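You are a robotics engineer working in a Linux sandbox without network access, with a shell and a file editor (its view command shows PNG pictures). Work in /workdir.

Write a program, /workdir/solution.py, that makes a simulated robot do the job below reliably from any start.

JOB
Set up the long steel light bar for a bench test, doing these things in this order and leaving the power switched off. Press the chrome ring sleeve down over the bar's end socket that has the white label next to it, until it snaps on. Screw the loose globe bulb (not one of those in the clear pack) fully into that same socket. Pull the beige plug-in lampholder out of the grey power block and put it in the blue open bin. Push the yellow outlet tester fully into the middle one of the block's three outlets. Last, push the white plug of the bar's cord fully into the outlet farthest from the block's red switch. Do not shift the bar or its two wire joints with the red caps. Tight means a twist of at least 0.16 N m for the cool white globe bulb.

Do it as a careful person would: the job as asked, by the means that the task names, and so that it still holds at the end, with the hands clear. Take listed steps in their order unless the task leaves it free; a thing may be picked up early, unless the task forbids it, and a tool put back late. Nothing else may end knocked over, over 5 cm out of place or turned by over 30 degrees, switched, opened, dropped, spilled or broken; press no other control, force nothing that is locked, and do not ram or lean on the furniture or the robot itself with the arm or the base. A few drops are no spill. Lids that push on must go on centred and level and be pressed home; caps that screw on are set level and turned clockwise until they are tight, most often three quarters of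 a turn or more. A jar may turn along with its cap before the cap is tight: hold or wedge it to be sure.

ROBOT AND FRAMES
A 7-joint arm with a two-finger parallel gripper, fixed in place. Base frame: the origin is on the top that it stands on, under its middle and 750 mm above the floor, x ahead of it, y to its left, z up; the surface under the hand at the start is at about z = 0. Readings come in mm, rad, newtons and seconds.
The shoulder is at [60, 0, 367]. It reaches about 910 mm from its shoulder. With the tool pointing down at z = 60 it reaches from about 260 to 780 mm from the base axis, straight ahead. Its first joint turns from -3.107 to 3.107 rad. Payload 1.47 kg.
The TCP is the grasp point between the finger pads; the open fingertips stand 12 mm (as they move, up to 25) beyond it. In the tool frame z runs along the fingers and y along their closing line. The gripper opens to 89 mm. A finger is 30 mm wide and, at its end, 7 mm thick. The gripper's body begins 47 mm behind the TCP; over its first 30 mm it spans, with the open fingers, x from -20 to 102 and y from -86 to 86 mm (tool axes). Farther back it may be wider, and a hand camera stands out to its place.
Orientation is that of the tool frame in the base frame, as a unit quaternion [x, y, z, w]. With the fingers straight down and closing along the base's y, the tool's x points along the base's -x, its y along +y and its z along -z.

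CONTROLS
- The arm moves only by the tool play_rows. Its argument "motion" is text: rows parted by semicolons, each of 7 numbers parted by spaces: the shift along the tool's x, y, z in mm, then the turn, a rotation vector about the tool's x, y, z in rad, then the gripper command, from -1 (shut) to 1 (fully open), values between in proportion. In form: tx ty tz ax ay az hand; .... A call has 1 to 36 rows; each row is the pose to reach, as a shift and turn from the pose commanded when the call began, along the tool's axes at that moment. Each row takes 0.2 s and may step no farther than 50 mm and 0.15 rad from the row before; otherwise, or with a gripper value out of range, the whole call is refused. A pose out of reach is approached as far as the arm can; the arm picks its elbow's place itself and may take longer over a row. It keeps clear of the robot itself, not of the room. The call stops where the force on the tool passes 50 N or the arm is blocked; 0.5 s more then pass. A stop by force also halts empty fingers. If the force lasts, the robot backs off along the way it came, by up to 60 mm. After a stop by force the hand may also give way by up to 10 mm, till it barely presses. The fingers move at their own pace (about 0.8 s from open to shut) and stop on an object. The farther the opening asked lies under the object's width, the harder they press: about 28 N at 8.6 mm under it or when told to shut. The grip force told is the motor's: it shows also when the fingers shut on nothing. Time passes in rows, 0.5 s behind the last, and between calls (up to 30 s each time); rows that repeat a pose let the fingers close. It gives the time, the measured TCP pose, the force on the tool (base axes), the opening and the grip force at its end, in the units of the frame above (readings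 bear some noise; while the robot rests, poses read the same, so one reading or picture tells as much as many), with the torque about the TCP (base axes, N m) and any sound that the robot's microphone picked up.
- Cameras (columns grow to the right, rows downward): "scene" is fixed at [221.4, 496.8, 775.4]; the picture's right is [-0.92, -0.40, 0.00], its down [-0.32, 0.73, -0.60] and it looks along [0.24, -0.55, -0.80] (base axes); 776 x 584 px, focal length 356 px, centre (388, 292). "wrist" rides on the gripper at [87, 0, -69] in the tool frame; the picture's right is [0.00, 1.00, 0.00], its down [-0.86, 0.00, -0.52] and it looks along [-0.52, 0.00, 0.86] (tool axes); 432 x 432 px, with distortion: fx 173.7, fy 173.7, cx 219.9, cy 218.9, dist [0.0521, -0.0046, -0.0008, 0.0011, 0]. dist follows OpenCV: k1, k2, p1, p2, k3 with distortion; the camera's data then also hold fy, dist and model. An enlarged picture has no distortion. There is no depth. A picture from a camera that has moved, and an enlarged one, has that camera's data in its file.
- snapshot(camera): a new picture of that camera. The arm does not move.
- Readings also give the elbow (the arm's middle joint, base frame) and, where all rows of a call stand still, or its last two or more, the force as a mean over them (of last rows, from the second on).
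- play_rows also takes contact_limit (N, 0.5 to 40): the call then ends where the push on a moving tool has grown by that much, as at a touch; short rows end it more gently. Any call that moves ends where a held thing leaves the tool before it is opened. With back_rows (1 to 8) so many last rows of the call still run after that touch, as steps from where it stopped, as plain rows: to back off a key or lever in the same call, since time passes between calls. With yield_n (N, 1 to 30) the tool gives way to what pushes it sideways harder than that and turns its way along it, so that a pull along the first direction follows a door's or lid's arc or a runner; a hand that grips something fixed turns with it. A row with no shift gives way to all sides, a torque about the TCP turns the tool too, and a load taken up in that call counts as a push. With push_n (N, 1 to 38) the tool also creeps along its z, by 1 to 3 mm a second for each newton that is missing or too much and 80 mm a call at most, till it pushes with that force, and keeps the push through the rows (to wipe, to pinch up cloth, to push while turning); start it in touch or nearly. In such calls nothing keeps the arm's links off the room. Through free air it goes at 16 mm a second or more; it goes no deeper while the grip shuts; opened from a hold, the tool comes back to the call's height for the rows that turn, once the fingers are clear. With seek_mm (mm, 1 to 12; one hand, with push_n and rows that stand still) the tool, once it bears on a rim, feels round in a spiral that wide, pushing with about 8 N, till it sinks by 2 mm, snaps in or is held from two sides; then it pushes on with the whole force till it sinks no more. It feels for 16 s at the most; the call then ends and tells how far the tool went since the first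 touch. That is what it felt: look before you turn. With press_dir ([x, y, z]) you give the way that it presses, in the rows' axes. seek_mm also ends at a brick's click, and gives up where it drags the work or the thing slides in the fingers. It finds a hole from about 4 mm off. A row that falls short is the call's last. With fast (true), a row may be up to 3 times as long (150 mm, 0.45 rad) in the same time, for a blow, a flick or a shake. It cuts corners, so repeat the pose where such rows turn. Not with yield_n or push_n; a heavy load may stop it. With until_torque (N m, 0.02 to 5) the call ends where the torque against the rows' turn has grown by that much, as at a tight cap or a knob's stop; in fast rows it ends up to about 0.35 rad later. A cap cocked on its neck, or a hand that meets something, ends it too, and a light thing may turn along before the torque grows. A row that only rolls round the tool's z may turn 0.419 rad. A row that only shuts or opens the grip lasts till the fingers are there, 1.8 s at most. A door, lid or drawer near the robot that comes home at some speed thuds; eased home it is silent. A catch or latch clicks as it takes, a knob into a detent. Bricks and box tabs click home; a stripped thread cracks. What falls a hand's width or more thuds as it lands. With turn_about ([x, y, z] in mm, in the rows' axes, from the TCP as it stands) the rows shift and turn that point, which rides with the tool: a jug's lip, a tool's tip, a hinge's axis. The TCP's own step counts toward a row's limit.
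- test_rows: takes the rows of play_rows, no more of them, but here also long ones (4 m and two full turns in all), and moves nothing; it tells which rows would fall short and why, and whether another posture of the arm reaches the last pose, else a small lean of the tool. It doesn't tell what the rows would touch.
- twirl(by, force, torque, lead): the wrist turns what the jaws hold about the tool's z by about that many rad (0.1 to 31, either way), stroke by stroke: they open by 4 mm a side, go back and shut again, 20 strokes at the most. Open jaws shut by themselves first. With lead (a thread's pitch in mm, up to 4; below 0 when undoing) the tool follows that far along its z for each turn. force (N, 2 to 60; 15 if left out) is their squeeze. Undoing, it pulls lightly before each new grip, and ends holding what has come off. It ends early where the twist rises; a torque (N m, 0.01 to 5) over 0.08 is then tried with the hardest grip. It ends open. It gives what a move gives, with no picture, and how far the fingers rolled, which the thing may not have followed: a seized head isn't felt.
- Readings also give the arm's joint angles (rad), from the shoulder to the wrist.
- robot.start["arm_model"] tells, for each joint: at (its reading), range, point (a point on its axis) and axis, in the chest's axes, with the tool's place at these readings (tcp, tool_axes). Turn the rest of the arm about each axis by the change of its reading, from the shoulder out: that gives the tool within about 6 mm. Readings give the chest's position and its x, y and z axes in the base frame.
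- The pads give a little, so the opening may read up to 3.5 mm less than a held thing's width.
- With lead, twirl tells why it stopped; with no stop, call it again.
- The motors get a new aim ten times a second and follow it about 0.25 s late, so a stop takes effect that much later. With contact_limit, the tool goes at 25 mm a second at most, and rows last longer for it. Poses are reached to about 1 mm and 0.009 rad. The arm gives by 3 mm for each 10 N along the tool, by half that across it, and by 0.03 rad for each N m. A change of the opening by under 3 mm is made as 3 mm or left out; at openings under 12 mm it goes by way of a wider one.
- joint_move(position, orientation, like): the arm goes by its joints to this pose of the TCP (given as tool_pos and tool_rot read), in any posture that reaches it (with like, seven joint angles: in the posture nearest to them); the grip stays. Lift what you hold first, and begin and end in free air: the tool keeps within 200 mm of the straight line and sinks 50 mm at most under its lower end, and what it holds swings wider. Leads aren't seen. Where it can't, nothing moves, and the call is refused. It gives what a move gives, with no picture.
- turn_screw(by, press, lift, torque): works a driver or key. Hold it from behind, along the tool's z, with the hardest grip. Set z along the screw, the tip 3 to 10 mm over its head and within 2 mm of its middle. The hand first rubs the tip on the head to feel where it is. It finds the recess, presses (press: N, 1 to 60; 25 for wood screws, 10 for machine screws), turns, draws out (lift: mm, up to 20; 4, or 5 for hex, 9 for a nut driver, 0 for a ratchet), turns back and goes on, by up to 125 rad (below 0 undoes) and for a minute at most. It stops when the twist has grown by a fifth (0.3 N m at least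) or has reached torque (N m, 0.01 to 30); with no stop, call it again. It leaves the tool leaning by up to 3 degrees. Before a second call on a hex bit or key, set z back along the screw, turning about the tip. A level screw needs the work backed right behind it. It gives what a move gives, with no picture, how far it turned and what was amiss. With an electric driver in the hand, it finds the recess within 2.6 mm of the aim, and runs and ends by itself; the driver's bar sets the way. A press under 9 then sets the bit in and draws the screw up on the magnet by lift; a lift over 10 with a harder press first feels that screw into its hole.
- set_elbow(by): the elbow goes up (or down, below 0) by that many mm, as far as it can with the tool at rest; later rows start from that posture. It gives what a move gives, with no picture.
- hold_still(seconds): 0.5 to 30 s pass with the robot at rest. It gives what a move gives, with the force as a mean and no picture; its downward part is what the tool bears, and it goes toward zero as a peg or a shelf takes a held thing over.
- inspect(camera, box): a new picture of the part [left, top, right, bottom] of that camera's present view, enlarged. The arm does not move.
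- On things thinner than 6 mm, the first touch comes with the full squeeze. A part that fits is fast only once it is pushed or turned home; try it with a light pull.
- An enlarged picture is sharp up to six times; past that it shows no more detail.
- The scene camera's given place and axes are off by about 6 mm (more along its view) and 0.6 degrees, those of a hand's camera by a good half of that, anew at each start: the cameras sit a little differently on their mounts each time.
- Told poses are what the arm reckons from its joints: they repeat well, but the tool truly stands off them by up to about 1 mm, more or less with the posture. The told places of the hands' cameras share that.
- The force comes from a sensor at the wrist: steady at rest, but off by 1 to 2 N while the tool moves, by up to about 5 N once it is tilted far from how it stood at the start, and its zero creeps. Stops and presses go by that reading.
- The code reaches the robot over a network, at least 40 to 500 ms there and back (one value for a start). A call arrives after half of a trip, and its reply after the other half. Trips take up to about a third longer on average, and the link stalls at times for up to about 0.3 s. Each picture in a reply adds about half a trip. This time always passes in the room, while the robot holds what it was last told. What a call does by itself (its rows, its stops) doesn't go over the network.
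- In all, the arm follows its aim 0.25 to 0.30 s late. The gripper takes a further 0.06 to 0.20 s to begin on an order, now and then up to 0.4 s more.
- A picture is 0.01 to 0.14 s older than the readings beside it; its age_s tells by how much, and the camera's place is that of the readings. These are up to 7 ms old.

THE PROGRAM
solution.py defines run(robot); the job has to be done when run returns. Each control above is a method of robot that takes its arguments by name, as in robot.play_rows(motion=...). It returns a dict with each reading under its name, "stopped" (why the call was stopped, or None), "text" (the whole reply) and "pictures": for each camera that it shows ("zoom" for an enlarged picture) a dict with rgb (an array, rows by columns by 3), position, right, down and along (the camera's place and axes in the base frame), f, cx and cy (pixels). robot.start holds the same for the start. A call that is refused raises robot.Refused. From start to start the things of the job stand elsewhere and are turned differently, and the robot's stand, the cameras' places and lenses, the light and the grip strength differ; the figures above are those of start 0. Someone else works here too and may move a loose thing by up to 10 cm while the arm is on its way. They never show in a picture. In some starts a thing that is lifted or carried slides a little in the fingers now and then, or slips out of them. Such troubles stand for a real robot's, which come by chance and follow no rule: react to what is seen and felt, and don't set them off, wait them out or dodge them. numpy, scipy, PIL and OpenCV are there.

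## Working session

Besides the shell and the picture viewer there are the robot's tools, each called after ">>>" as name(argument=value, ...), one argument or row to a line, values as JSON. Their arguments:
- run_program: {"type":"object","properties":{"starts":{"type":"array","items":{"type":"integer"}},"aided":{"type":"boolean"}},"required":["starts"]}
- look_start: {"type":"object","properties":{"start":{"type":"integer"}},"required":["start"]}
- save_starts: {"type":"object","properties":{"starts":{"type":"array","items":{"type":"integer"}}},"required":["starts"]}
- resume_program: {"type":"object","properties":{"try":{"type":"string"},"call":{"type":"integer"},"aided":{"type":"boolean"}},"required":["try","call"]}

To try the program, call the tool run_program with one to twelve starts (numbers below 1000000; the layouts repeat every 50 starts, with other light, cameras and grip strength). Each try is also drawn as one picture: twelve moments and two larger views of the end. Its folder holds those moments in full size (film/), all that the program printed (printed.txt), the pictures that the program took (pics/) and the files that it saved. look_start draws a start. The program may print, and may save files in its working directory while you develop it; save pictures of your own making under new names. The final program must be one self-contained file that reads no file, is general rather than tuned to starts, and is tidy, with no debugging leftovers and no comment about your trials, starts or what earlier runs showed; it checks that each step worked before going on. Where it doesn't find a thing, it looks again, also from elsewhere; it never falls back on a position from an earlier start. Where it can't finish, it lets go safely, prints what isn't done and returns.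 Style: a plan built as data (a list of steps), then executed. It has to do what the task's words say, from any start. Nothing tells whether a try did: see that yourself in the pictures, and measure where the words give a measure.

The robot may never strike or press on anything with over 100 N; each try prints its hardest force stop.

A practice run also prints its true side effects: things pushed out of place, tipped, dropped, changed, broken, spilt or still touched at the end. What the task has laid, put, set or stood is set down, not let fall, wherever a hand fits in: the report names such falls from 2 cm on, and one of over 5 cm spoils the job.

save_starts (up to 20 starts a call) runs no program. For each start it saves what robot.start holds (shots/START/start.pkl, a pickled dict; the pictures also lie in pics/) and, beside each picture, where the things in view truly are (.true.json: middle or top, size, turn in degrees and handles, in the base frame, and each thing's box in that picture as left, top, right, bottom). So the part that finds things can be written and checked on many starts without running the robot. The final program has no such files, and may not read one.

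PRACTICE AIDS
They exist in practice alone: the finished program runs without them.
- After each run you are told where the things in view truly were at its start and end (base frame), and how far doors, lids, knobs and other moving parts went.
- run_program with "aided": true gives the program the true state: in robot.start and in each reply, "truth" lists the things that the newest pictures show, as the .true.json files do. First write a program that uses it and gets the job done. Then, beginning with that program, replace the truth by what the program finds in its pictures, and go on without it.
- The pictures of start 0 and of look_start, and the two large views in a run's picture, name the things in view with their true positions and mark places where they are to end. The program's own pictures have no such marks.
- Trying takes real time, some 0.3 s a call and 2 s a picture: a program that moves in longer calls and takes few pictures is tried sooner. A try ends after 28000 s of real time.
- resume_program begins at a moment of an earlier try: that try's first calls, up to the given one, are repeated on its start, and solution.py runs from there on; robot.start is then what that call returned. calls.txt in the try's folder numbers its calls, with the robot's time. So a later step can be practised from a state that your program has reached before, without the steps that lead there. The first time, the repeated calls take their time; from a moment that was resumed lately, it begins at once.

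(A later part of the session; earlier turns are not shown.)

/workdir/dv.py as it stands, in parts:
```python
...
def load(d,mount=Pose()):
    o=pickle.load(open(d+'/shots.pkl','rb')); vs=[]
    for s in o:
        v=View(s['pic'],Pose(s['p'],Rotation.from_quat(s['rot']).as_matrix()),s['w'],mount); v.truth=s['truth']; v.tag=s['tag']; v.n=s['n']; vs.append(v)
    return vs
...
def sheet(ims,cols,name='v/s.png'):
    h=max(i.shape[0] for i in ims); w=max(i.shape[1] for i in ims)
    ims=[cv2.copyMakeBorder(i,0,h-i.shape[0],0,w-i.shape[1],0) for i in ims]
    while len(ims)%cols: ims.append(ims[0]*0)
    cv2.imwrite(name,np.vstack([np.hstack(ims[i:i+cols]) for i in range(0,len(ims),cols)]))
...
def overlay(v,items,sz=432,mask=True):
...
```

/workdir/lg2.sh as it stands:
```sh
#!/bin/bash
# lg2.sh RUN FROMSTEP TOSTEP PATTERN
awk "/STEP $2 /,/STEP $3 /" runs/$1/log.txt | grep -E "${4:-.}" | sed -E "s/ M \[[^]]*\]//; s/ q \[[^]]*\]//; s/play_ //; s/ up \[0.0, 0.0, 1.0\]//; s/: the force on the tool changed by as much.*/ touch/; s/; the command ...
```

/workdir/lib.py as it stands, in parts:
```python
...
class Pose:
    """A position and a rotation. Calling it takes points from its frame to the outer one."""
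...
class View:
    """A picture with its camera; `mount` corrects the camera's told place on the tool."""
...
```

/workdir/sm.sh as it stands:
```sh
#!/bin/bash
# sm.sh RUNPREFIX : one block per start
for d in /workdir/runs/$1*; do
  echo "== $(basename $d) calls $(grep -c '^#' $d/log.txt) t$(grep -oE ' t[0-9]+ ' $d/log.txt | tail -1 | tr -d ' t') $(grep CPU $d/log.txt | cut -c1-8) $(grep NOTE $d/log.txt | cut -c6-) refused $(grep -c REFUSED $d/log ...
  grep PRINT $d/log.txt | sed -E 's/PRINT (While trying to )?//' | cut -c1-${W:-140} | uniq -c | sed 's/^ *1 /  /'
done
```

>>> run_program(
  starts=[4,18,21,57,59,66,75,80],
  aided=true,
)

```text
start 4: the program ran to its end; ended at 953 s after 478 calls; force stops 0; side effects: none; picture: runs/075_start4/film.png
truly, at the start (base frame, mm): fourth lampholder middle [279.0, 603.0, 17.0], turned to 0.0 degrees (shut -2.0, open 2.0); plug-in lampholder middle [240.0, 105.0, 53.0], turned -90.0 degrees; parts bin top [461.0, -30.0, 4.0], turned -8.0 degrees; outlet tester middle [328.0, 309.0, 14.0], turned -107.0 degrees; middle bench outlet middle [240.0, 155.0, 31.0], turned -90.0 degrees; extension cord plug middle [71.0, 720.0, 8.0], turned -91.0 degrees; left bench outlet middle [240.0, 205.0, 31.0], turned -90.0 degrees; battery cap middle [325.0, 223.0, 10.0], turned 99.0 degrees; reset button middle [230.0, 66.0, 42.0], slid to -0.0 (shut 0.0, open 3.0); test button middle [250.0, 66.0, 42.0], slid to -0.0 (shut 0.0, open 3.0); voltage pen middle [335.0, 150.0, 9.0], turned 99.0 degrees
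truly, at the end (base frame, mm): fourth lampholder middle [282.0, 603.0, 17.0], turned to -0.2 degrees (shut -2.0, open 2.0); plug-in lampholder middle [449.0, -11.0, 22.0], turned -112.0 degrees; parts bin top [461.0, -30.0, 4.0], turned -8.0 degrees; outlet tester middle [237.0, 155.0, 59.0], turned -90.0 degrees; middle bench outlet middle [240.0, 155.0, 31.0], turned -90.0 degrees; extension cord plug middle [240.0, 205.0, 49.0], turned -90.0 degrees; left bench outlet middle [240.0, 205.0, 31.0], turned -90.0 degrees; parts bin middle [461.0, -30.0, 38.0], turned -8.0 degrees; power block switch middle [240.0, 8.0, 44.0], turned to -12.0 degrees (shut -12.0, open 12.0); cross screwdriver middle [345.0, -75.0, 15.0], turned -84.0 degrees; test button middle [250.0, 66.0, 42.0], slid to -0.0 (shut 0.0, open 3.0); dimmer knob middle [240.0, -63.0, 47.0], turned to 135.0 degrees (shut -135.0, open 135.0); reset button middle [230.0, 66.0, 42.0], slid to -0.0 (shut 0.0, open 3.0); voltage pen middle [335.0, 150.0, 9.0], turned 99.0 degrees; cardboard bulb tray middle [605.0, -65.0, 14.0], turned -90.0 degrees; glass cleaner trigger middle [564.0, -324.0, 275.0], turned to -0.0 degrees (shut 0.0, open 20.0)
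truly, parts that move: fourth lampholder turns from -2 (shut) to 2 (open) degrees: 0 at the start, -0.2 to 0 on the way, -0.2 at the end; reset button slides from 0 (shut) to 3 (open) mm: -0 at the start, -0 to -0 on the way, -0 at the end; test button slides from 0 (shut) to 3 (open) mm: -0 at the start, -0 to -0 on the way, -0 at the end; power block switch turns from -12 (shut) to 12 (open) degrees: -12 at the start, -12 to -12 on the way, -12 at the end; dimmer knob turns from -135 (shut) to 135 (open) degrees: 135 at the start, 135 to 135 on the way, 135 at the end; glass cleaner trigger turns from 0 (shut) to 20 (open) degrees: -0 at the start, -0 to -0 on the way, -0 at the end; voltage pen button slides from 0 (shut) to 2 (open) mm: -0 at the start, -0 to -0 on the way, -0 at the end; third lampholder turns from -2 (shut) to 2 (open) degrees: 0 at the start, 0 to 0 on the way, 0 at the end
The job is done.

start 18: the program ran to its end; ended at 814 s after 487 calls; force stops 0; side effects: none; picture: runs/075_start18/film.png
truly, at the start (base frame, mm): fourth lampholder middle [279.0, 253.0, 17.0], turned to 0.0 degrees (shut -2.0, open 2.0); plug-in lampholder middle [240.0, -245.0, 53.0], turned -90.0 degrees; parts bin top [445.0, -153.0, 4.0], turned 179.0 degrees; outlet tester middle [328.0, -41.0, 14.0], turned -107.0 degrees; middle bench outlet middle [240.0, -195.0, 31.0], turned -90.0 degrees; extension cord plug middle [71.0, 370.0, 8.0], turned -91.0 degrees; left bench outlet middle [240.0, -145.0, 31.0], turned -90.0 degrees; desk lamp shade middle [382.0, 606.0, 403.0], turned to -0.0 degrees (shut 0.0, open 30.0); black lead middle [251.0, 412.0, 34.0]; white lead middle [244.0, 416.0, 30.0]; third lampholder middle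 [264.0, 397.0, 17.0], turned to 0.0 degrees (shut -2.0, open 2.0); extension cord middle [169.0, 302.0, 5.0]; desk lamp button middle [377.0, 629.0, 463.0], slid to -0.0 (shut 0.0, open 4.0); split cord end middle [188.0, 338.0, 2.0], turned -90.0 degrees; neutral cord tail middle [181.0, 385.0, 3.0]; mounting crossbar middle [375.0, 259.0, 1.0], turned -111.0 degrees
truly, at the end (base frame, mm): fourth lampholder middle [280.0, 254.0, 17.0], turned to -0.2 degrees (shut -2.0, open 2.0); plug-in lampholder middle [446.0, -157.0, 33.0], turned -31.0 degrees; parts bin top [445.0, -153.0, 4.0], turned 179.0 degrees; outlet tester middle [236.0, -195.0, 59.0], turned -90.0 degrees; middle bench outlet middle [240.0, -195.0, 31.0], turned -90.0 degrees; extension cord plug middle [239.0, -145.0, 49.0], turned -91.0 degrees; left bench outlet middle [240.0, -145.0, 31.0], turned -90.0 degrees; parts bin middle [445.0, -153.0, 38.0], turned 179.0 degrees; battery cap middle [325.0, -127.0, 10.0], turned 99.0 degrees; voltage pen middle [335.0, -200.0, 9.0], turned 99.0 degrees; insulation offcut middle [580.0, -140.0, 16.0], turned 108.0 degrees; cool white globe bulb middle [280.0, 254.0, 66.0], turned -83.0 degrees; insulation offcut middle [572.0, -170.0, 16.0], turned 108.0 degrees; insulation offcut middle [606.0, -138.0, 16.0], turned 108.0 degrees; parts dish middle [590.0, -155.0, 21.0], turned -90.0 degrees; chrome socket sleeve middle [280.0, 254.0, 33.0], turned -100.0 degrees
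truly, parts that move: fourth lampholder turns from -2 (shut) to 2 (open) degrees: 0 at the start, -0.2 to 0 on the way, -0.2 at the end; desk lamp shade turns from 0 (shut) to 30 (open) degrees: -0 at the start, -0 to -0 on the way, -0 at the end; third lampholder turns from -2 (shut) to 2 (open) degrees: 0 at the start, 0 to 0 on the way, -0 at the end; desk lamp button slides from 0 (shut) to 4 (open) mm: -0 at the start, -0 to -0 on the way, -0 at the end; test button slides from 0 (shut) to 3 (open) mm: -0 at the start, -0 to -0 on the way, -0 at the end; power block switch turns from -12 (shut) to 12 (open) degrees: -12 at the start, -12 to -12 on the way, -12 at the end; dimmer knob turns from -135 (shut) to 135 (open) degrees: 135 at the start, 135 to 135 on the way, 135 at the end; reset button slides from 0 (shut) to 3 (open) mm: -0 at the start, -0 to -0 on the way, -0 at the end
The job is done.

start 21: the program ran to its end; ended at 787 s after 431 calls; force stops 0; side effects: bulb tipped; picture: runs/075_start21/film.png
truly, at the start (base frame, mm): fourth lampholder middle [279.0, 203.0, 17.0], turned to 0.0 degrees (shut -2.0, open 2.0); plug-in lampholder middle [240.0, -295.0, 53.0], turned -90.0 degrees; parts bin top [440.0, -259.0, 4.0], turned -180.0 degrees; outlet tester middle [328.0, -91.0, 14.0], turned -107.0 degrees; middle bench outlet middle [240.0, -245.0, 31.0], turned -90.0 degrees; extension cord plug middle [71.0, 320.0, 8.0], turned -91.0 degrees; left bench outlet middle [240.0, -195.0, 31.0], turned -90.0 degrees; parts bin middle [440.0, -259.0, 38.0], turned -180.0 degrees; voltage pen middle [335.0, -250.0, 9.0], turned 99.0 degrees; test button middle [250.0, -334.0, 42.0], slid to -0.0 (shut 0.0, open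 3.0); battery cap middle [324.0, -177.0, 10.0], turned 99.0 degrees; reset button middle [230.0, -334.0, 42.0], slid to -0.0 (shut 0.0, open 3.0); power block switch middle [240.0, -392.0, 44.0], turned to -12.0 degrees (shut -12.0, open 12.0); torch middle [484.0, -456.0, 702.0], turned -90.0 degrees; parts dish middle [590.0, -205.0, 21.0], turned -90.0 degrees; dimmer knob middle [240.0, -463.0, 47.0], turned to 135.0 degrees (shut -135.0, open 135.0)
truly, at the end (base frame, mm): fourth lampholder middle [282.0, 202.0, 17.0], turned to -0.3 degrees (shut -2.0, open 2.0); plug-in lampholder middle [240.0, -295.0, 53.0], turned -90.0 degrees; outlet tester middle [328.0, -91.0, 14.0], turned -107.0 degrees; middle bench outlet middle [240.0, -245.0, 31.0], turned -90.0 degrees; extension cord plug middle [71.0, 320.0, 8.0], turned -90.0 degrees; left bench outlet middle [240.0, -195.0, 31.0], turned -90.0 degrees; chrome socket sleeve middle [282.0, 202.0, 33.0], turned -85.0 degrees; cool white globe bulb middle [159.0, 230.0, 34.0], turned 87.0 degrees; mounting crossbar middle [375.0, 209.0, 1.0], turned -111.0 degrees; extension cord middle [169.0, 252.0, 5.0]; third lampholder middle [266.0, 346.0, 17.0], turned to -0.0 degrees (shut -2.0, open 2.0); black lead middle [252.0, 361.0, 33.0]; split cord end middle [185.0, 287.0, 2.0], turned -90.0 degrees; white lead middle [245.0, 365.0, 30.0]; neutral cord tail middle [179.0, 334.0, 3.0]; live cord tail middle [196.0, 350.0, 3.0]
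truly, parts that move: fourth lampholder turns from -2 (shut) to 2 (open) degrees: 0 at the start, -0.3 to 0 on the way, -0.3 at the end; test button slides from 0 (shut) to 3 (open) mm: -0 at the start, -0 to -0 on the way, -0 at the end; reset button slides from 0 (shut) to 3 (open) mm: -0 at the start, -0 to -0 on the way, -0 at the end; power block switch turns from -12 (shut) to 12 (open) degrees: -12 at the start, -12 to -12 on the way, -12 at the end; dimmer knob turns from -135 (shut) to 135 (open) degrees: 135 at the start, 135 to 135 on the way, 135 at the end; third lampholder turns from -2 (shut) to 2 (open) degrees: 0 at the start, 0 to 0 on the way, -0 at the end; desk lamp shade turns from 0 (shut) to 30 (open) degrees: -0 at the start, -0 to -0 on the way, -0 at the end; voltage pen button slides from 0 (shut) to 2 (open) mm: -0 at the start, -0 to -0 on the way, -0 at the end
While trying to screw the bulb tight: the bulb does not get tight.
While trying to screw the bulb tight: the bulb does not get tight.
While trying to screw the bulb tight: the bulb does not get tight.
Not done: screw the bulb tight; move the lampholder from the block to the bin; push the tester into the middle outlet; bring the plug across the bar; pay out slack cord; draw the cord halfway; pay out more cord; push the plug into the outlet farthest from the switch; take the hand away

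start 57: the program ran to its end; ended at 948 s after 543 calls; force stops 0; side effects: none; picture: runs/075_start57/film.png
truly, at the start (base frame, mm): fourth lampholder middle [279.0, 153.0, 17.0], turned to 0.0 degrees (shut -2.0, open 2.0); plug-in lampholder middle [240.0, -345.0, 53.0], turned -90.0 degrees; outlet tester middle [328.0, -141.0, 14.0], turned -107.0 degrees; middle bench outlet middle [240.0, -295.0, 31.0], turned -90.0 degrees; extension cord plug middle [71.0, 270.0, 8.0], turned -91.0 degrees; left bench outlet middle [240.0, -245.0, 31.0], turned -90.0 degrees; packed mirror middle [623.0, 307.0, 280.0], turned -90.0 degrees; cool white globe bulb middle [440.0, 0.0, 50.0], turned -90.0 degrees; chrome socket sleeve middle [448.0, 227.0, 11.0], turned -90.0 degrees; mounting crossbar middle [375.0, 159.0, 1.0], turned -111.0 degrees; third lampholder middle [264.0, 297.0, 17.0], turned to 0.0 degrees (shut -2.0, open 2.0); black lead middle [251.0, 312.0, 34.0]; white lead middle [244.0, 316.0, 30.0]; desk lamp shade middle [382.0, 506.0, 403.0], turned to -0.0 degrees (shut 0.0, open 30.0); split cord end middle [188.0, 238.0, 2.0], turned -90.0 degrees; extension cord middle [169.0, 202.0, 5.0]
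truly, at the end (base frame, mm): plug-in lampholder middle [464.0, -440.0, 33.0], turned -47.0 degrees; parts bin top [463.0, -437.0, 4.0], turned 163.0 degrees; outlet tester middle [236.0, -295.0, 59.0], turned -90.0 degrees; middle bench outlet middle [240.0, -295.0, 31.0], turned -90.0 degrees; extension cord plug middle [240.0, -245.0, 49.0], turned -91.0 degrees; left bench outlet middle [240.0, -245.0, 31.0], turned -90.0 degrees; cool white globe bulb middle [282.0, 153.0, 66.0], turned -80.0 degrees; chrome socket sleeve middle [282.0, 153.0, 33.0], turned -88.0 degrees; mounting crossbar middle [375.0, 159.0, 1.0], turned -111.0 degrees; battery cap middle [324.0, -227.0, 10.0], turned 99.0 degrees; packed mirror middle [623.0, 307.0, 280.0], turned -90.0 degrees; extension cord middle [161.0, 164.0, 14.0]; insulation offcut middle [580.0, -240.0, 16.0], turned 108.0 degrees; voltage pen middle [335.0, -300.0, 9.0], turned 99.0 degrees; insulation offcut middle [606.0, -238.0, 16.0], turned 108.0 degrees; third lampholder middle [266.0, 297.0, 17.0], turned to 0.0 degrees (shut -2.0, open 2.0)
truly, parts that move: fourth lampholder turns from -2 (shut) to 2 (open) degrees: 0 at the start, -0.2 to 0 on the way, -0.2 at the end; third lampholder turns from -2 (shut) to 2 (open) degrees: 0 at the start, 0 to 0 on the way, 0 at the end; desk lamp shade turns from 0 (shut) to 30 (open) degrees: -0 at the start, -0 to -0 on the way, -0 at the end; desk lamp button slides from 0 (shut) to 4 (open) mm: -0 at the start, -0 to -0 on the way, -0 at the end; test button slides from 0 (shut) to 3 (open) mm: -0 at the start, -0 to -0 on the way, -0 at the end; power block switch turns from -12 (shut) to 12 (open) degrees: -12 at the start, -12 to -12 on the way, -12 at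 the end; dimmer knob turns from -135 (shut) to 135 (open) degrees: 135 at the start, 135 to 135 on the way, 135 at the end; reset button slides from 0 (shut) to 3 (open) mm: -0 at the start, -0 to -0 on the way, -0 at the end
The job is done.

start 59: the program ran to its end; ended at 765 s after 487 calls; force stops 0; side effects: none; picture: runs/075_start59/film.png
truly, at the start (base frame, mm): fourth lampholder middle [229.0, 253.0, 17.0], turned to 0.0 degrees (shut -2.0, open 2.0); plug-in lampholder middle [190.0, -245.0, 53.0], turned -90.0 degrees; parts bin top [410.0, -342.0, 4.0], turned -166.0 degrees; outlet tester middle [278.0, -41.0, 14.0], turned -107.0 degrees; middle bench outlet middle [190.0, -195.0, 31.0], turned -90.0 degrees; extension cord plug middle [21.0, 370.0, 8.0], turned -91.0 degrees; left bench outlet middle [190.0, -145.0, 31.0], turned -90.0 degrees; packed mirror middle [573.0, 407.0, 280.0], turned -90.0 degrees; chrome socket sleeve middle [397.0, 327.0, 11.0], turned -90.0 degrees; mounting crossbar middle [325.0, 259.0, 1.0], turned -111.0 degrees; cool white globe bulb middle [390.0, 100.0, 50.0], turned -90.0 degrees; black lead middle [201.0, 412.0, 34.0]; desk lamp shade middle [332.0, 606.0, 403.0], turned to -0.0 degrees (shut 0.0, open 30.0); third lampholder middle [214.0, 397.0, 17.0], turned to 0.0 degrees (shut -2.0, open 2.0); white lead middle [194.0, 416.0, 30.0]; vanity light bar middle [207.0, 470.0, 10.0], turned -84.0 degrees
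truly, at the end (base frame, mm): fourth lampholder middle [231.0, 256.0, 17.0], turned to -0.2 degrees (shut -2.0, open 2.0); plug-in lampholder middle [409.0, -334.0, 33.0], turned -16.0 degrees; parts bin top [410.0, -342.0, 4.0], turned -166.0 degrees; outlet tester middle [186.0, -195.0, 59.0], turned -90.0 degrees; middle bench outlet middle [190.0, -195.0, 31.0], turned -90.0 degrees; extension cord plug middle [190.0, -145.0, 49.0], turned -90.0 degrees; left bench outlet middle [190.0, -145.0, 31.0], turned -90.0 degrees; battery cap middle [275.0, -127.0, 10.0], turned 99.0 degrees; parts dish middle [540.0, -155.0, 21.0], turned -90.0 degrees; voltage pen middle [285.0, -200.0, 9.0], turned 99.0 degrees; cool white globe bulb middle [231.0, 256.0, 66.0], turned -83.0 degrees; mounting crossbar middle [325.0, 259.0, 1.0], turned -111.0 degrees; chrome socket sleeve middle [231.0, 256.0, 33.0], turned -90.0 degrees; test button middle [200.0, -284.0, 42.0], slid to -0.0 (shut 0.0, open 3.0); reset button middle [180.0, -284.0, 42.0], slid to -0.0 (shut 0.0, open 3.0); parts bin middle [410.0, -342.0, 38.0], turned -166.0 degrees
truly, parts that move: fourth lampholder turns from -2 (shut) to 2 (open) degrees: 0 at the start, -0.2 to 0 on the way, -0.2 at the end; desk lamp shade turns from 0 (shut) to 30 (open) degrees: -0 at the start, -0 to -0 on the way, -0 at the end; third lampholder turns from -2 (shut) to 2 (open) degrees: 0 at the start, 0 to 0 on the way, 0 at the end; test button slides from 0 (shut) to 3 (open) mm: -0 at the start, -0 to -0 on the way, -0 at the end; power block switch turns from -12 (shut) to 12 (open) degrees: -12 at the start, -12 to -12 on the way, -12 at the end; dimmer knob turns from -135 (shut) to 135 (open) degrees: 135 at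 the start, 135 to 135 on the way, 135 at the end; reset button slides from 0 (shut) to 3 (open) mm: -0 at the start, -0 to -0 on the way, -0 at the end; voltage pen button slides from 0 (shut) to 2 (open) mm: -0 at the start, -0 to -0 on the way, -0 at the end
The job is done.

start 66: the program ran to its end; ended at 796 s after 481 calls; force stops 0; side effects: bulb tipped; picture: runs/075_start66/film.png
truly, at the start (base frame, mm): fourth lampholder middle [229.0, 203.0, 17.0], turned to 0.0 degrees (shut -2.0, open 2.0); plug-in lampholder middle [190.0, -295.0, 53.0], turned -90.0 degrees; parts bin top [422.0, -457.0, 4.0], turned -179.0 degrees; outlet tester middle [278.0, -91.0, 14.0], turned -107.0 degrees; middle bench outlet middle [190.0, -245.0, 31.0], turned -90.0 degrees; extension cord plug middle [21.0, 320.0, 8.0], turned -91.0 degrees; left bench outlet middle [190.0, -195.0, 31.0], turned -90.0 degrees; parts dish middle [540.0, -205.0, 21.0], turned -90.0 degrees; voltage pen button middle [288.0, -264.0, 20.0], slid to -0.0 (shut 0.0, open 2.0); voltage pen middle [285.0, -250.0, 9.0], turned 99.0 degrees; parts bin middle [422.0, -457.0, 38.0], turned -179.0 degrees; battery cap middle [274.0, -177.0, 10.0], turned 99.0 degrees; cardboard bulb tray middle [555.0, -465.0, 14.0], turned -90.0 degrees; cool white globe bulb middle [390.0, 50.0, 50.0], turned -90.0 degrees; cross screwdriver middle [295.0, -475.0, 15.0], turned -84.0 degrees; power block switch middle [190.0, -392.0, 44.0], turned to -12.0 degrees (shut -12.0, open 12.0)
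truly, at the end (base frame, mm): fourth lampholder middle [229.0, 204.0, 17.0], turned to -0.2 degrees (shut -2.0, open 2.0); plug-in lampholder middle [190.0, -295.0, 53.0], turned -90.0 degrees; parts bin top [422.0, -457.0, 4.0], turned -179.0 degrees; outlet tester middle [278.0, -91.0, 14.0], turned -107.0 degrees; middle bench outlet middle [190.0, -245.0, 31.0], turned -90.0 degrees; extension cord plug middle [21.0, 320.0, 8.0], turned -91.0 degrees; left bench outlet middle [190.0, -195.0, 31.0], turned -90.0 degrees; voltage pen button middle [288.0, -264.0, 20.0], slid to -0.0 (shut 0.0, open 2.0); voltage pen middle [285.0, -250.0, 9.0], turned 99.0 degrees; test button middle [200.0, -334.0, 42.0], slid to -0.0 (shut 0.0, open 3.0); battery cap middle [274.0, -177.0, 10.0], turned 99.0 degrees; reset button middle [180.0, -334.0, 42.0], slid to -0.0 (shut 0.0, open 3.0); power block switch middle [190.0, -392.0, 44.0], turned to -12.0 degrees (shut -12.0, open 12.0); cross screwdriver middle [295.0, -475.0, 15.0], turned -84.0 degrees; dimmer knob middle [190.0, -463.0, 47.0], turned to 135.0 degrees (shut -135.0, open 135.0); parts bin middle [422.0, -457.0, 38.0], turned -179.0 degrees
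truly, parts that move: fourth lampholder turns from -2 (shut) to 2 (open) degrees: 0 at the start, -0.2 to 0 on the way, -0.2 at the end; voltage pen button slides from 0 (shut) to 2 (open) mm: -0 at the start, -0 to -0 on the way, -0 at the end; power block switch turns from -12 (shut) to 12 (open) degrees: -12 at the start, -12 to -12 on the way, -12 at the end; dimmer knob turns from -135 (shut) to 135 (open) degrees: 135 at the start, 135 to 135 on the way, 135 at the end; test button slides from 0 (shut) to 3 (open) mm: -0 at the start, -0 to -0 on the way, -0 at the end; reset button slides from 0 (shut) to 3 (open) mm: -0 at the start, -0 to -0 on the way, -0 at the end; third lampholder turns from -2 (shut) to 2 (open) degrees: 0 at the start, 0 to 0 on the way, 0 at the end; glass cleaner trigger turns from 0 (shut) to 20 (open) degrees: -0 at the start, -0 to -0 on the way, -0 at the end
While trying to set the bulb in that socket: the bulb keeps catching on the socket's rim.
While trying to set the bulb in that socket: the bulb is not to be found.
While trying to set the bulb in that socket: the bulb is not to be found.
While trying to set the bulb in that socket: the bulb is not to be found.
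While trying to set the bulb in that socket: the bulb is not to be found.
While trying to set the bulb in that socket: the bulb is not to be found.
Not done: set the bulb in that socket; screw the bulb tight; move the lampholder from the block to the bin; push the tester into the middle outlet; bring the plug across the bar; pay out slack cord; draw the cord halfway; pay out more cord; push the plug into the outlet farthest from the switch; take the hand away

start 75: the program ran to its end; ended at 885 s after 524 calls; force stops 0; side effects: none; picture: runs/075_start75/film.png
truly, at the start (base frame, mm): fourth lampholder middle [279.0, 203.0, 17.0], turned to 0.0 degrees (shut -2.0, open 2.0); plug-in lampholder middle [240.0, -295.0, 53.0], turned -90.0 degrees; parts bin top [440.0, -526.0, 4.0], turned 180.0 degrees; outlet tester middle [328.0, -91.0, 14.0], turned -107.0 degrees; middle bench outlet middle [240.0, -245.0, 31.0], turned -90.0 degrees; extension cord plug middle [71.0, 320.0, 8.0], turned -91.0 degrees; left bench outlet middle [240.0, -195.0, 31.0], turned -90.0 degrees; cool white globe bulb middle [440.0, 50.0, 50.0], turned -90.0 degrees; battery cap middle [324.0, -177.0, 10.0], turned 99.0 degrees; parts dish middle [590.0, -205.0, 21.0], turned -90.0 degrees; voltage pen button middle [338.0, -264.0, 20.0], slid to -0.0 (shut 0.0, open 2.0); voltage pen middle [335.0, -250.0, 9.0], turned 99.0 degrees
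truly, at the end (base frame, mm): plug-in lampholder middle [443.0, -530.0, 33.0], turned -27.0 degrees; parts bin top [440.0, -526.0, 4.0], turned 180.0 degrees; outlet tester middle [237.0, -245.0, 60.0], turned -90.0 degrees; middle bench outlet middle [240.0, -245.0, 31.0], turned -90.0 degrees; extension cord plug middle [240.0, -195.0, 49.0], turned -91.0 degrees; left bench outlet middle [240.0, -195.0, 31.0], turned -90.0 degrees; cool white globe bulb middle [281.0, 204.0, 66.0], turned -82.0 degrees; battery cap middle [324.0, -177.0, 10.0], turned 99.0 degrees; chrome socket sleeve middle [281.0, 204.0, 33.0], turned -97.0 degrees; mounting crossbar middle [375.0, 209.0, 1.0], turned -111.0 degrees; voltage pen middle [335.0, -250.0, 9.0], turned 99.0 degrees; insulation offcut middle [580.0, -190.0, 16.0], turned 108.0 degrees; insulation offcut middle [572.0, -220.0, 16.0], turned 108.0 degrees; insulation offcut middle [606.0, -188.0, 16.0], turned 108.0 degrees; parts dish middle [590.0, -205.0, 21.0], turned -90.0 degrees; insulation offcut middle [602.0, -215.0, 16.0], turned 108.0 degrees
truly, parts that move: fourth lampholder turns from -2 (shut) to 2 (open) degrees: 0 at the start, -0.2 to 0 on the way, -0.2 at the end; voltage pen button slides from 0 (shut) to 2 (open) mm: -0 at the start, -0 to -0 on the way, -0 at the end; test button slides from 0 (shut) to 3 (open) mm: -0 at the start, -0 to -0 on the way, -0 at the end; power block switch turns from -12 (shut) to 12 (open) degrees: -12 at the start, -12 to -12 on the way, -12 at the end; dimmer knob turns from -135 (shut) to 135 (open) degrees: 135 at the start, 135 to 135 on the way, 135 at the end; reset button slides from 0 (shut) to 3 (open) mm: -0 at the start, -0 to -0 on the way, -0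 at the end; third lampholder turns from -2 (shut) to 2 (open) degrees: 0 at the start, 0 to 0 on the way, 0 at the end; second lampholder turns from -2 (shut) to 2 (open) degrees: -0 at the start, -0 to -0 on the way, -0 at the end
The job is done.

start 80: the program ran to its end; ended at 871 s after 502 calls; force stops 0; side effects: none; picture: runs/075_start80/film.png
truly, at the start (base frame, mm): fourth lampholder middle [279.0, 253.0, 17.0], turned to 0.0 degrees (shut -2.0, open 2.0); plug-in lampholder middle [240.0, -245.0, 53.0], turned -90.0 degrees; parts bin top [448.0, -169.0, 4.0], turned -179.0 degrees; outlet tester middle [328.0, -41.0, 14.0], turned -107.0 degrees; middle bench outlet middle [240.0, -195.0, 31.0], turned -90.0 degrees; extension cord plug middle [71.0, 370.0, 8.0], turned -91.0 degrees; left bench outlet middle [240.0, -145.0, 31.0], turned -90.0 degrees; cool white globe bulb middle [440.0, 100.0, 50.0], turned -90.0 degrees; parts bin middle [448.0, -169.0, 38.0], turned -179.0 degrees; mounting crossbar middle [375.0, 259.0, 1.0], turned -111.0 degrees; battery cap middle [325.0, -127.0, 10.0], turned 99.0 degrees; parts dish middle [590.0, -155.0, 21.0], turned -90.0 degrees; chrome socket sleeve middle [448.0, 327.0, 11.0], turned -90.0 degrees; packed mirror middle [623.0, 407.0, 280.0], turned -90.0 degrees; voltage pen middle [335.0, -200.0, 9.0], turned 99.0 degrees; voltage pen button middle [338.0, -214.0, 20.0], slid to -0.0 (shut 0.0, open 2.0)
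truly, at the end (base frame, mm): fourth lampholder middle [281.0, 255.0, 17.0], turned to -0.2 degrees (shut -2.0, open 2.0); plug-in lampholder middle [450.0, -172.0, 33.0], turned -29.0 degrees; parts bin top [448.0, -169.0, 4.0], turned -179.0 degrees; outlet tester middle [237.0, -195.0, 60.0], turned -90.0 degrees; middle bench outlet middle [240.0, -195.0, 31.0], turned -90.0 degrees; extension cord plug middle [239.0, -145.0, 49.0], turned -92.0 degrees; left bench outlet middle [240.0, -145.0, 31.0], turned -90.0 degrees; battery cap middle [325.0, -127.0, 10.0], turned 99.0 degrees; parts bin middle [448.0, -169.0, 38.0], turned -179.0 degrees; voltage pen middle [335.0, -200.0, 9.0], turned 99.0 degrees; cool white globe bulb middle [281.0, 255.0, 66.0], turned -81.0 degrees; insulation offcut middle [580.0, -140.0, 16.0], turned 108.0 degrees; parts dish middle [590.0, -155.0, 21.0], turned -90.0 degrees; insulation offcut middle [606.0, -138.0, 16.0], turned 108.0 degrees; chrome socket sleeve middle [281.0, 255.0, 33.0], turned -90.0 degrees; insulation offcut middle [602.0, -165.0, 16.0], turned 108.0 degrees
truly, parts that move: fourth lampholder turns from -2 (shut) to 2 (open) degrees: 0 at the start, -0.2 to 0 on the way, -0.2 at the end; voltage pen button slides from 0 (shut) to 2 (open) mm: -0 at the start, -0 to -0 on the way, -0 at the end; third lampholder turns from -2 (shut) to 2 (open) degrees: 0 at the start, 0 to 0 on the way, 0 at the end; power block switch turns from -12 (shut) to 12 (open) degrees: -12 at the start, -12 to -12 on the way, -12 at the end; dimmer knob turns from -135 (shut) to 135 (open) degrees: 135 at the start, 135 to 135 on the way, 135 at the end; test button slides from 0 (shut) to 3 (open) mm: -0 at the start,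 -0 to -0 on the way, -0 at the end; reset button slides from 0 (shut) to 3 (open) mm: -0 at the start, -0 to -0 on the way, -0 at the end; second lampholder turns from -2 (shut) to 2 (open) degrees: -0 at the start, -0 to -0 on the way, -0 at the end
The job is done.
```

```bash
cd /workdir; ./sm.sh 075 | grep -A0 "=="; W=175 ./lg2.sh 075_start21 4 6 | head -42
```

```text
== 075_start18 calls 487 t814 CPU 90.5 screwed 11.3 refused 0 | black [0, -9] white [0, 4]
--
== 075_start21 calls 431 t787 CPU 24.4 screwed 99.9 refused 0 | 
--
== 075_start4 calls 478 t953 CPU 67.5 screwed 11.1 refused 0 | black [-3, -13] white [0, -4]
--
== 075_start57 calls 543 t948 CPU 78.0 screwed 12.3 refused 0 | black [-2, -11] white [3, -3]
--
== 075_start59 calls 487 t765 CPU 86.1 screwed 11.8 refused 0 | black [-3, -13] white [-2, -2]
--
== 075_start66 calls 481 t796 CPU 70.7  refused 0 | 
--
== 075_start75 calls 524 t885 CPU 89.8 screwed 11.9 refused 1 | black [2, -1] white [4, 11]
--
== 075_start80 calls 502 t871 CPU 94.5 screwed 11.4 refused 0 | black [0, -7] white [1, 5]
STEP 4 set the bulb in that socket after call 78
#79 joint set_bulb>find_socket>look_at>go>approach>travel t118 [274.3 202.9 134.7] F [ 0.3 -0.1 0.1] w 66.4 
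#80 pic 20 set_bulb>find_socket>zoom
 SEE SOCKET 0.60 [280.6 203.7 41.5] yaw 8 TRUE [([280, 203, 17], None, None)]
#81 joint set_bulb>fetch>find>examine>look_at>go>approach>travel t120 [420. 48.3 159.9] F [-0.2 0.1 -0.2] w 66.4 
#82 pic 21 set_bulb>fetch>find>examine>zoom
 SEE BULB 0.66 [440.6 50.9 61.5] yaw 0 TRUE [([440, 50, 50], -90, 0)]
#83 joint set_bulb>fetch>pick>approach>travel t122 [434.4 48.3 211.7] F [-0.1 0.1 -0.2] w 66.4 
#84 joint set_bulb>fetch>pick>approach>travel t123 [440.7 51.1 176.7] F [ 0.1 0. -0.1] w 66.4 
#85 set_bulb>fetch>pick>grip t124 [440.6 51.2 176.5] F [0.1 0.2 0.1] w 88.8 
#86 pic 22 set_bulb>fetch>pick>track>zoom
 SEE BULB 0.59 [440.2 50.8 61.5] yaw 0 TRUE [([440, 50, 50], -90, 0)]
#87 set_bulb>fetch>pick>line t126 [440.1 50.1 116.2] F [0.2 0.5 0. ] w 88.8 
#88 pic 23 set_bulb>fetch>pick>track>zoom
 SEE BULB 0.54 [440.3 50.6 61.5] yaw 0 TRUE [([440, 50, 50], -90, 0)]
#89 set_bulb>fetch>pick>settle>line t127 [440. 50. 116.5] F [0.3 0.5 0.1] w 88.8 
#90 set_bulb>fetch>pick>line t130 [440.4 50.4 66.7] F [0.3 0.4 0. ] w 88.8 
#91 set_bulb>fetch>pick>grip t132 [440.6 50.3 67. ] F [-0.3 0.3 2.8] w 76.9 
#92 set_bulb>lift>line t133 [439.7 50.4 137.4] F [ 0.1 0.5 -0.6] w 76.9 
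#93 joint set_bulb>carry>approach>travel t134 [369. 144.9 153.6] F [ 0. 0.2 -0.6] w 76.9 
#94 joint set_bulb>carry>approach>travel t136 [280.9 203.4 161.2] F [-0.1 0.2 -0.8] w 76.9 
#95 set_bulb>line_up>line t138 [280.9 204. 126.6] F [ 0.1 0.2 -0.3] w 76.9 
#96 pic 24 set_bulb>line_up>follow_slide>zoom
 HELD bulb world error of new held [-7. 0. -2.3] tilt 2 SLID [ 0. 0. -0.7] deg 27.7
#97 set_bulb>line_up>settle>line t144 [283.5 203.6 116. ] F [ 0.1 0.5 -0.7] w 76.9 
#98 set_bulb>sink_into>slide_over>settle>line t145 [283.3 203.7 116. ] F [ 0.1 0.5 -0.7] w 76.9 
#99 set_bulb>sink_into>touch_down>line t147 [283.7 203.5 107.5] F [ 0.5 0. -0.1] w 76.9 ["stopped in row 6 touch
#100 set_bulb>sink_into>nudge t148 [283.4 203.3 112.1] F [ 0.2 0.5 -0.9] w 76.9 
#101 set_bulb>sink_into>slide_over>settle>line t148 [285.4 203.4 111.8] F [ 0.2 0.3 -0.7] w 76.9 
#102 set_bulb>sink_into>touch_down>line t150 [285.5 203.8 106.9] F [ 0.1 0.4 -0.7] w 76.9 ["stopped in row 5 touch
#103 set_bulb>sink_into>nudge t151 [285.3 203.7 111.6] F [ 0. 0.3 -0.8] w 76.9 
#104 set_bulb>sink_into>slide_over>settle>line t152 [281.6 204.8 111.4] F [ 0. 0.3 -0.6] w 76.9 
#105 set_bulb>sink_into>touch_down>line t156 [282.3 204.9 83.5] F [0.5 0. 0.2] w 76.9 ["stopped in row 16 touch
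#106 set_bulb>nudge t157 [282.3 204.9 83.4] F [ 0.2 -0.1 2.8] w 76.9 
#107 set_bulb>screw>roll t160 [280.4 205.2 84.5] F [ 0.3 -0.6 0.6] w 76.9 ['stopped in row 10: the torque grew by the amount asked
#108 set_bulb>let_go>grip t161 [280.4 205.3 84.5] F [ 0.2 0.2 -0.4] w 88.8 
#109 set_bulb>let_go>line t162 [304.3 205.5 128.8] F [ 0. 0.7 -0.5] w 88.8 
#110 set_bulb>let_go>line t164 [303.8 205.2 188. ] F [ 0.3 0.6 -0.6] w 88.8 
STEP 5 screw the bulb tight after call 110
#111 tighten_bulb>grip t164 [303.8 205.1 188.4] F [ 0.5 0.6 -0.3] w 88.8 
#112 joint tighten_bulb>approach>travel t166 [290.2 202.3 239.3] F [-0.1 0.5 -0.7] w 88.8 
#113 joint tighten_bulb>approach>travel t168 [279.7 203.3 193.7] F [ 0.6 0.3 -0.2] w 88.8 
```

```bash
cd /workdir; W=160 ./lg2.sh 075_start66 4 6 "line_up|touch_down|SEE SOCKET|HELD|PRINT|pick>grip|let_go>grip|SEE BULB" | head -44
```

```text
 SEE SOCKET 0.55 [229.4 204.1 41.5] yaw 6 TRUE [([229, 204, 17], None, None)]
 SEE BULB 0.58 [391.3 49.7 61.5] yaw 0 TRUE [([390, 50, 50], -90, 0)]
#75 set_bulb>fetch>pick>grip t136 [391.3 49.6 176.6] F [-0.3 0.1 0.3] w 88.9 
 SEE BULB 0.53 [391.1 49.6 61.5] yaw 0 TRUE [([390, 50, 50], -90, 0)]
 SEE BULB 0.52 [391.1 49.7 61.5] yaw 0 TRUE [([390, 50, 50], -90, 0)]
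#80 set_bulb>fetch>pick>grip t144 [390.9 49.6 67. ] F [-0.5 0.3 0.6] w 76.8 
#84 set_bulb>line_up>line t151 [228.6 203.6 126.5] F [-0.1 0. -0.1] w 76.3 
#85 pic 24 set_bulb>line_up>follow_slide>zoom
 HELD bulb world error of new held [-7.2 -0.6 -1.1] tilt 0 SLID [-0. -0. 4.2] deg 28.0
#86 set_bulb>line_up>settle>line t158 [229.7 204.1 112.5] F [0. 0.2 0. ] w 76.3 
#88 set_bulb>sink_into>touch_down>line t162 [230.1 204.1 101.9] F [ 0.6 -0.1 0.5] w 76.3 ["stopped in row 8 touch
#91 set_bulb>sink_into>touch_down>line t166 [231.4 204.2 101.1] F [ 0.1 -0.4 0.5] w 76.3 ["stopped in row 5 touch
#94 set_bulb>sink_into>touch_down>line t170 [228.6 205.4 102.6] F [ 0.2 -0.7 0.6] w 76.3 ["stopped in row 4 touch
#97 set_bulb>sink_into>touch_down>line t174 [229.9 201.7 102.3] F [-0.2 0. 0.8] w 76.3 ["stopped in row 5 touch
#100 set_bulb>sink_into>touch_down>line t178 [230.9 206.1 101.8] F [ 0.4 -0.5 0.9] w 76.3 ["stopped in row 5 touch
#103 set_bulb>sink_into>touch_down>line t183 [228.4 203. 102.7] F [-0.1 0. 1.2] w 76.3 ["stopped in row 4 touch
#106 set_bulb>sink_into>touch_down>line t187 [233.8 204.3 100.6] F [0.2 0.2 0.6] w 76.3 ["stopped in row 6 touch
#109 set_bulb>sink_into>touch_down>line t191 [226.7 205.5 103. ] F [ 0. -0.1 0.4] w 76.3 ["stopped in row 3 touch
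#112 set_bulb>sink_into>touch_down>line t196 [231. 201. 101.7] F [ 0.2 -0.2 0.7] w 76.3 ["stopped in row 6 touch
#115 set_bulb>sink_into>touch_down>line t200 [231.8 208.3 101.4] F [ 0.5 -0.3 0.5] w 76.3 ["stopped in row 5 touch
#118 set_bulb>sink_into>touch_down>line t205 [226.3 202. 103.2] F [ 0.1 -0.1 0.5] w 76.3 ["stopped in row 4 touch
PRINT While trying to set the bulb in that socket: the bulb keeps catching on the socket's rim.
#124 recover>lay>lay>set_down>touch_down>line t217 [372.3 53.7 58.6] F [ 0. 0. -0.3] w 76.3 ["stopped in row 14 touch
#125 recover>lay>lay>set_down>let_go>grip t218 [372.3 53.8 58.6] F [0. 0. 0.2] w 88.9 
 SEE SOCKET 0.55 [229.5 204.5 41.5] yaw 6 TRUE [([229, 204, 17], None, None)]
 SEE BULB 0.25 [383.1 65.5 61.5] yaw 0 TRUE [([376, 60, 33], -30, 61)]
 SEE BULB 0.28 [ 225.8 -161.1 61.5] yaw 0 TRUE [([376, 60, 33], -30, 61)]
 SEE BULB 0.27 [ 280.2 -231.9 61.5] yaw 0 TRUE [([376, 60, 33], -30, 61)]
 SEE BULB 0.15 [ 204. -191.1 61.5] yaw 0 TRUE [([376, 60, 33], -30, 61)]
 SEE BULB 0.10 [ 273.6 -246. 61.5] yaw 0 TRUE [([376, 60, 33], -30, 61)]
 SEE BULB 0.42 [ 500.3 -191.3 61.5] yaw 0 TRUE [([376, 60, 33], -30, 61)]
 SEE BULB 0.30 [164.7 258.2 61.5] yaw 0 TRUE [([376, 60, 33], -30, 61)]
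 SEE BULB none
 SEE BULB 0.19 [184.6 259.9 61.5] yaw 0 
 SEE BULB 0.05 [141.3 229.2 61.5] yaw 0 
 SEE BULB 0.28 [378.6 62.5 61.5] yaw 0 TRUE [([376, 60, 33], -30, 61)]
 SEE BULB 0.25 [ 192.3 -182.2 61.5] yaw 0 TRUE [([376, 60, 33], -30, 61)]
 SEE BULB 0.25 [395.3 66.7 61.5] yaw 0 TRUE [([376, 60, 33], -30, 61)]
 SEE BULB 0.16 [ 211.5 -196. 61.5] yaw 0 TRUE [([376, 60, 33], -30, 61)]
 SEE BULB 0.46 [384.4 -49.6 61.5] yaw 0 TRUE [([376, 60, 33], -30, 61)]
 SEE BULB 0.37 [383. 45.3 61.5] yaw 0 TRUE [([376, 60, 33], -30, 61)]
 SEE BULB 0.18 [401.5 -26.4 61.5] yaw 0 TRUE [([376, 60, 33], -30, 61)]
 SEE BULB 0.28 [394.7 62.9 61.5] yaw 0 TRUE [([376, 60, 33], -30, 61)]
 SEE BULB 0.31 [143.6 367.2 61.5] yaw 0 
```

```bash
cd /workdir; grep -h "HELD bulb\|HELD sleeve" runs/06[5-9]*/log.txt runs/07*/log.txt | sed 's/world error of new held//; s/ \+/ /g' | awk '{k=$2; n[k]++; if ($0~/SLID/) {s[k]++; print}} END{for(k in n) print k,n[k],s[k]}'; cat > t35.py <<'E'
import pickle,glob,cv2,numpy as np,lib,re
from dv import *
ims=[]
for r in ['075_start21','075_start66','075_start4','075_start18']:
    o=pickle.load(open('runs/'+r+'/shots.pkl','rb'))
    for s in [s for s in o if 'follow_slide' in s['tag'] and s['w']>45][:2]:
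        v=View(s['pic'],Pose(s['p'],Rotation.from_quat(s['rot']).as_matrix()),s['w'],Pose(*s['mount']))
        ims.append(overlay(v,[],280,False))
sheet(ims,4)
E
python t35.py
```

```text
 HELD bulb [ 0.5 -0.5 2. ] tilt 0 SLID [ 0. 0. -2.4] deg 0.0
 HELD bulb [ 0.3 -0.1 2.1] tilt 0 SLID [ 0. -0. -2.4] deg 0.0
 HELD bulb [ 0.9 -0.7 1.7] tilt 0 SLID [ 0. -0. -2.3] deg 0.0
 HELD bulb [ 0. -0.1 2. ] tilt 0 SLID [-0. -0. -2.4] deg 0.0
 HELD sleeve [0.9 0.6 0.1] tilt 0 SLID [-0. -0. -0.1] deg 1.1
 HELD bulb [0.6 0.5 1.8] tilt 0 SLID [-0. -0. -2.6] deg 0.0
 HELD bulb [-0.2 0.3 1.8] tilt 0 SLID [ 0. 0. -2.3] deg 0.0
 HELD sleeve [1.1 0.5 0.7] tilt 0 SLID [ 0. 0. -0.2] deg 1.3
 HELD bulb [1.1 0.1 2.6] tilt 0 SLID [-0. 0. -4.5] deg 0.0
 HELD bulb [-0.4 0.6 1.7] tilt 0 SLID [ 0. -0. -2.2] deg 0.0
 HELD bulb [-7. 0. -2.3] tilt 2 SLID [ 0. 0. -0.7] deg 27.7
 HELD sleeve [-0.3 0.3 2. ] tilt 0 SLID [ 0. -0. -2.3] deg 0.0
 HELD bulb [-7.2 -0.6 -1.1] tilt 0 SLID [-0. -0. 4.2] deg 28.0
bulb 34 10
sleeve 37 3
```

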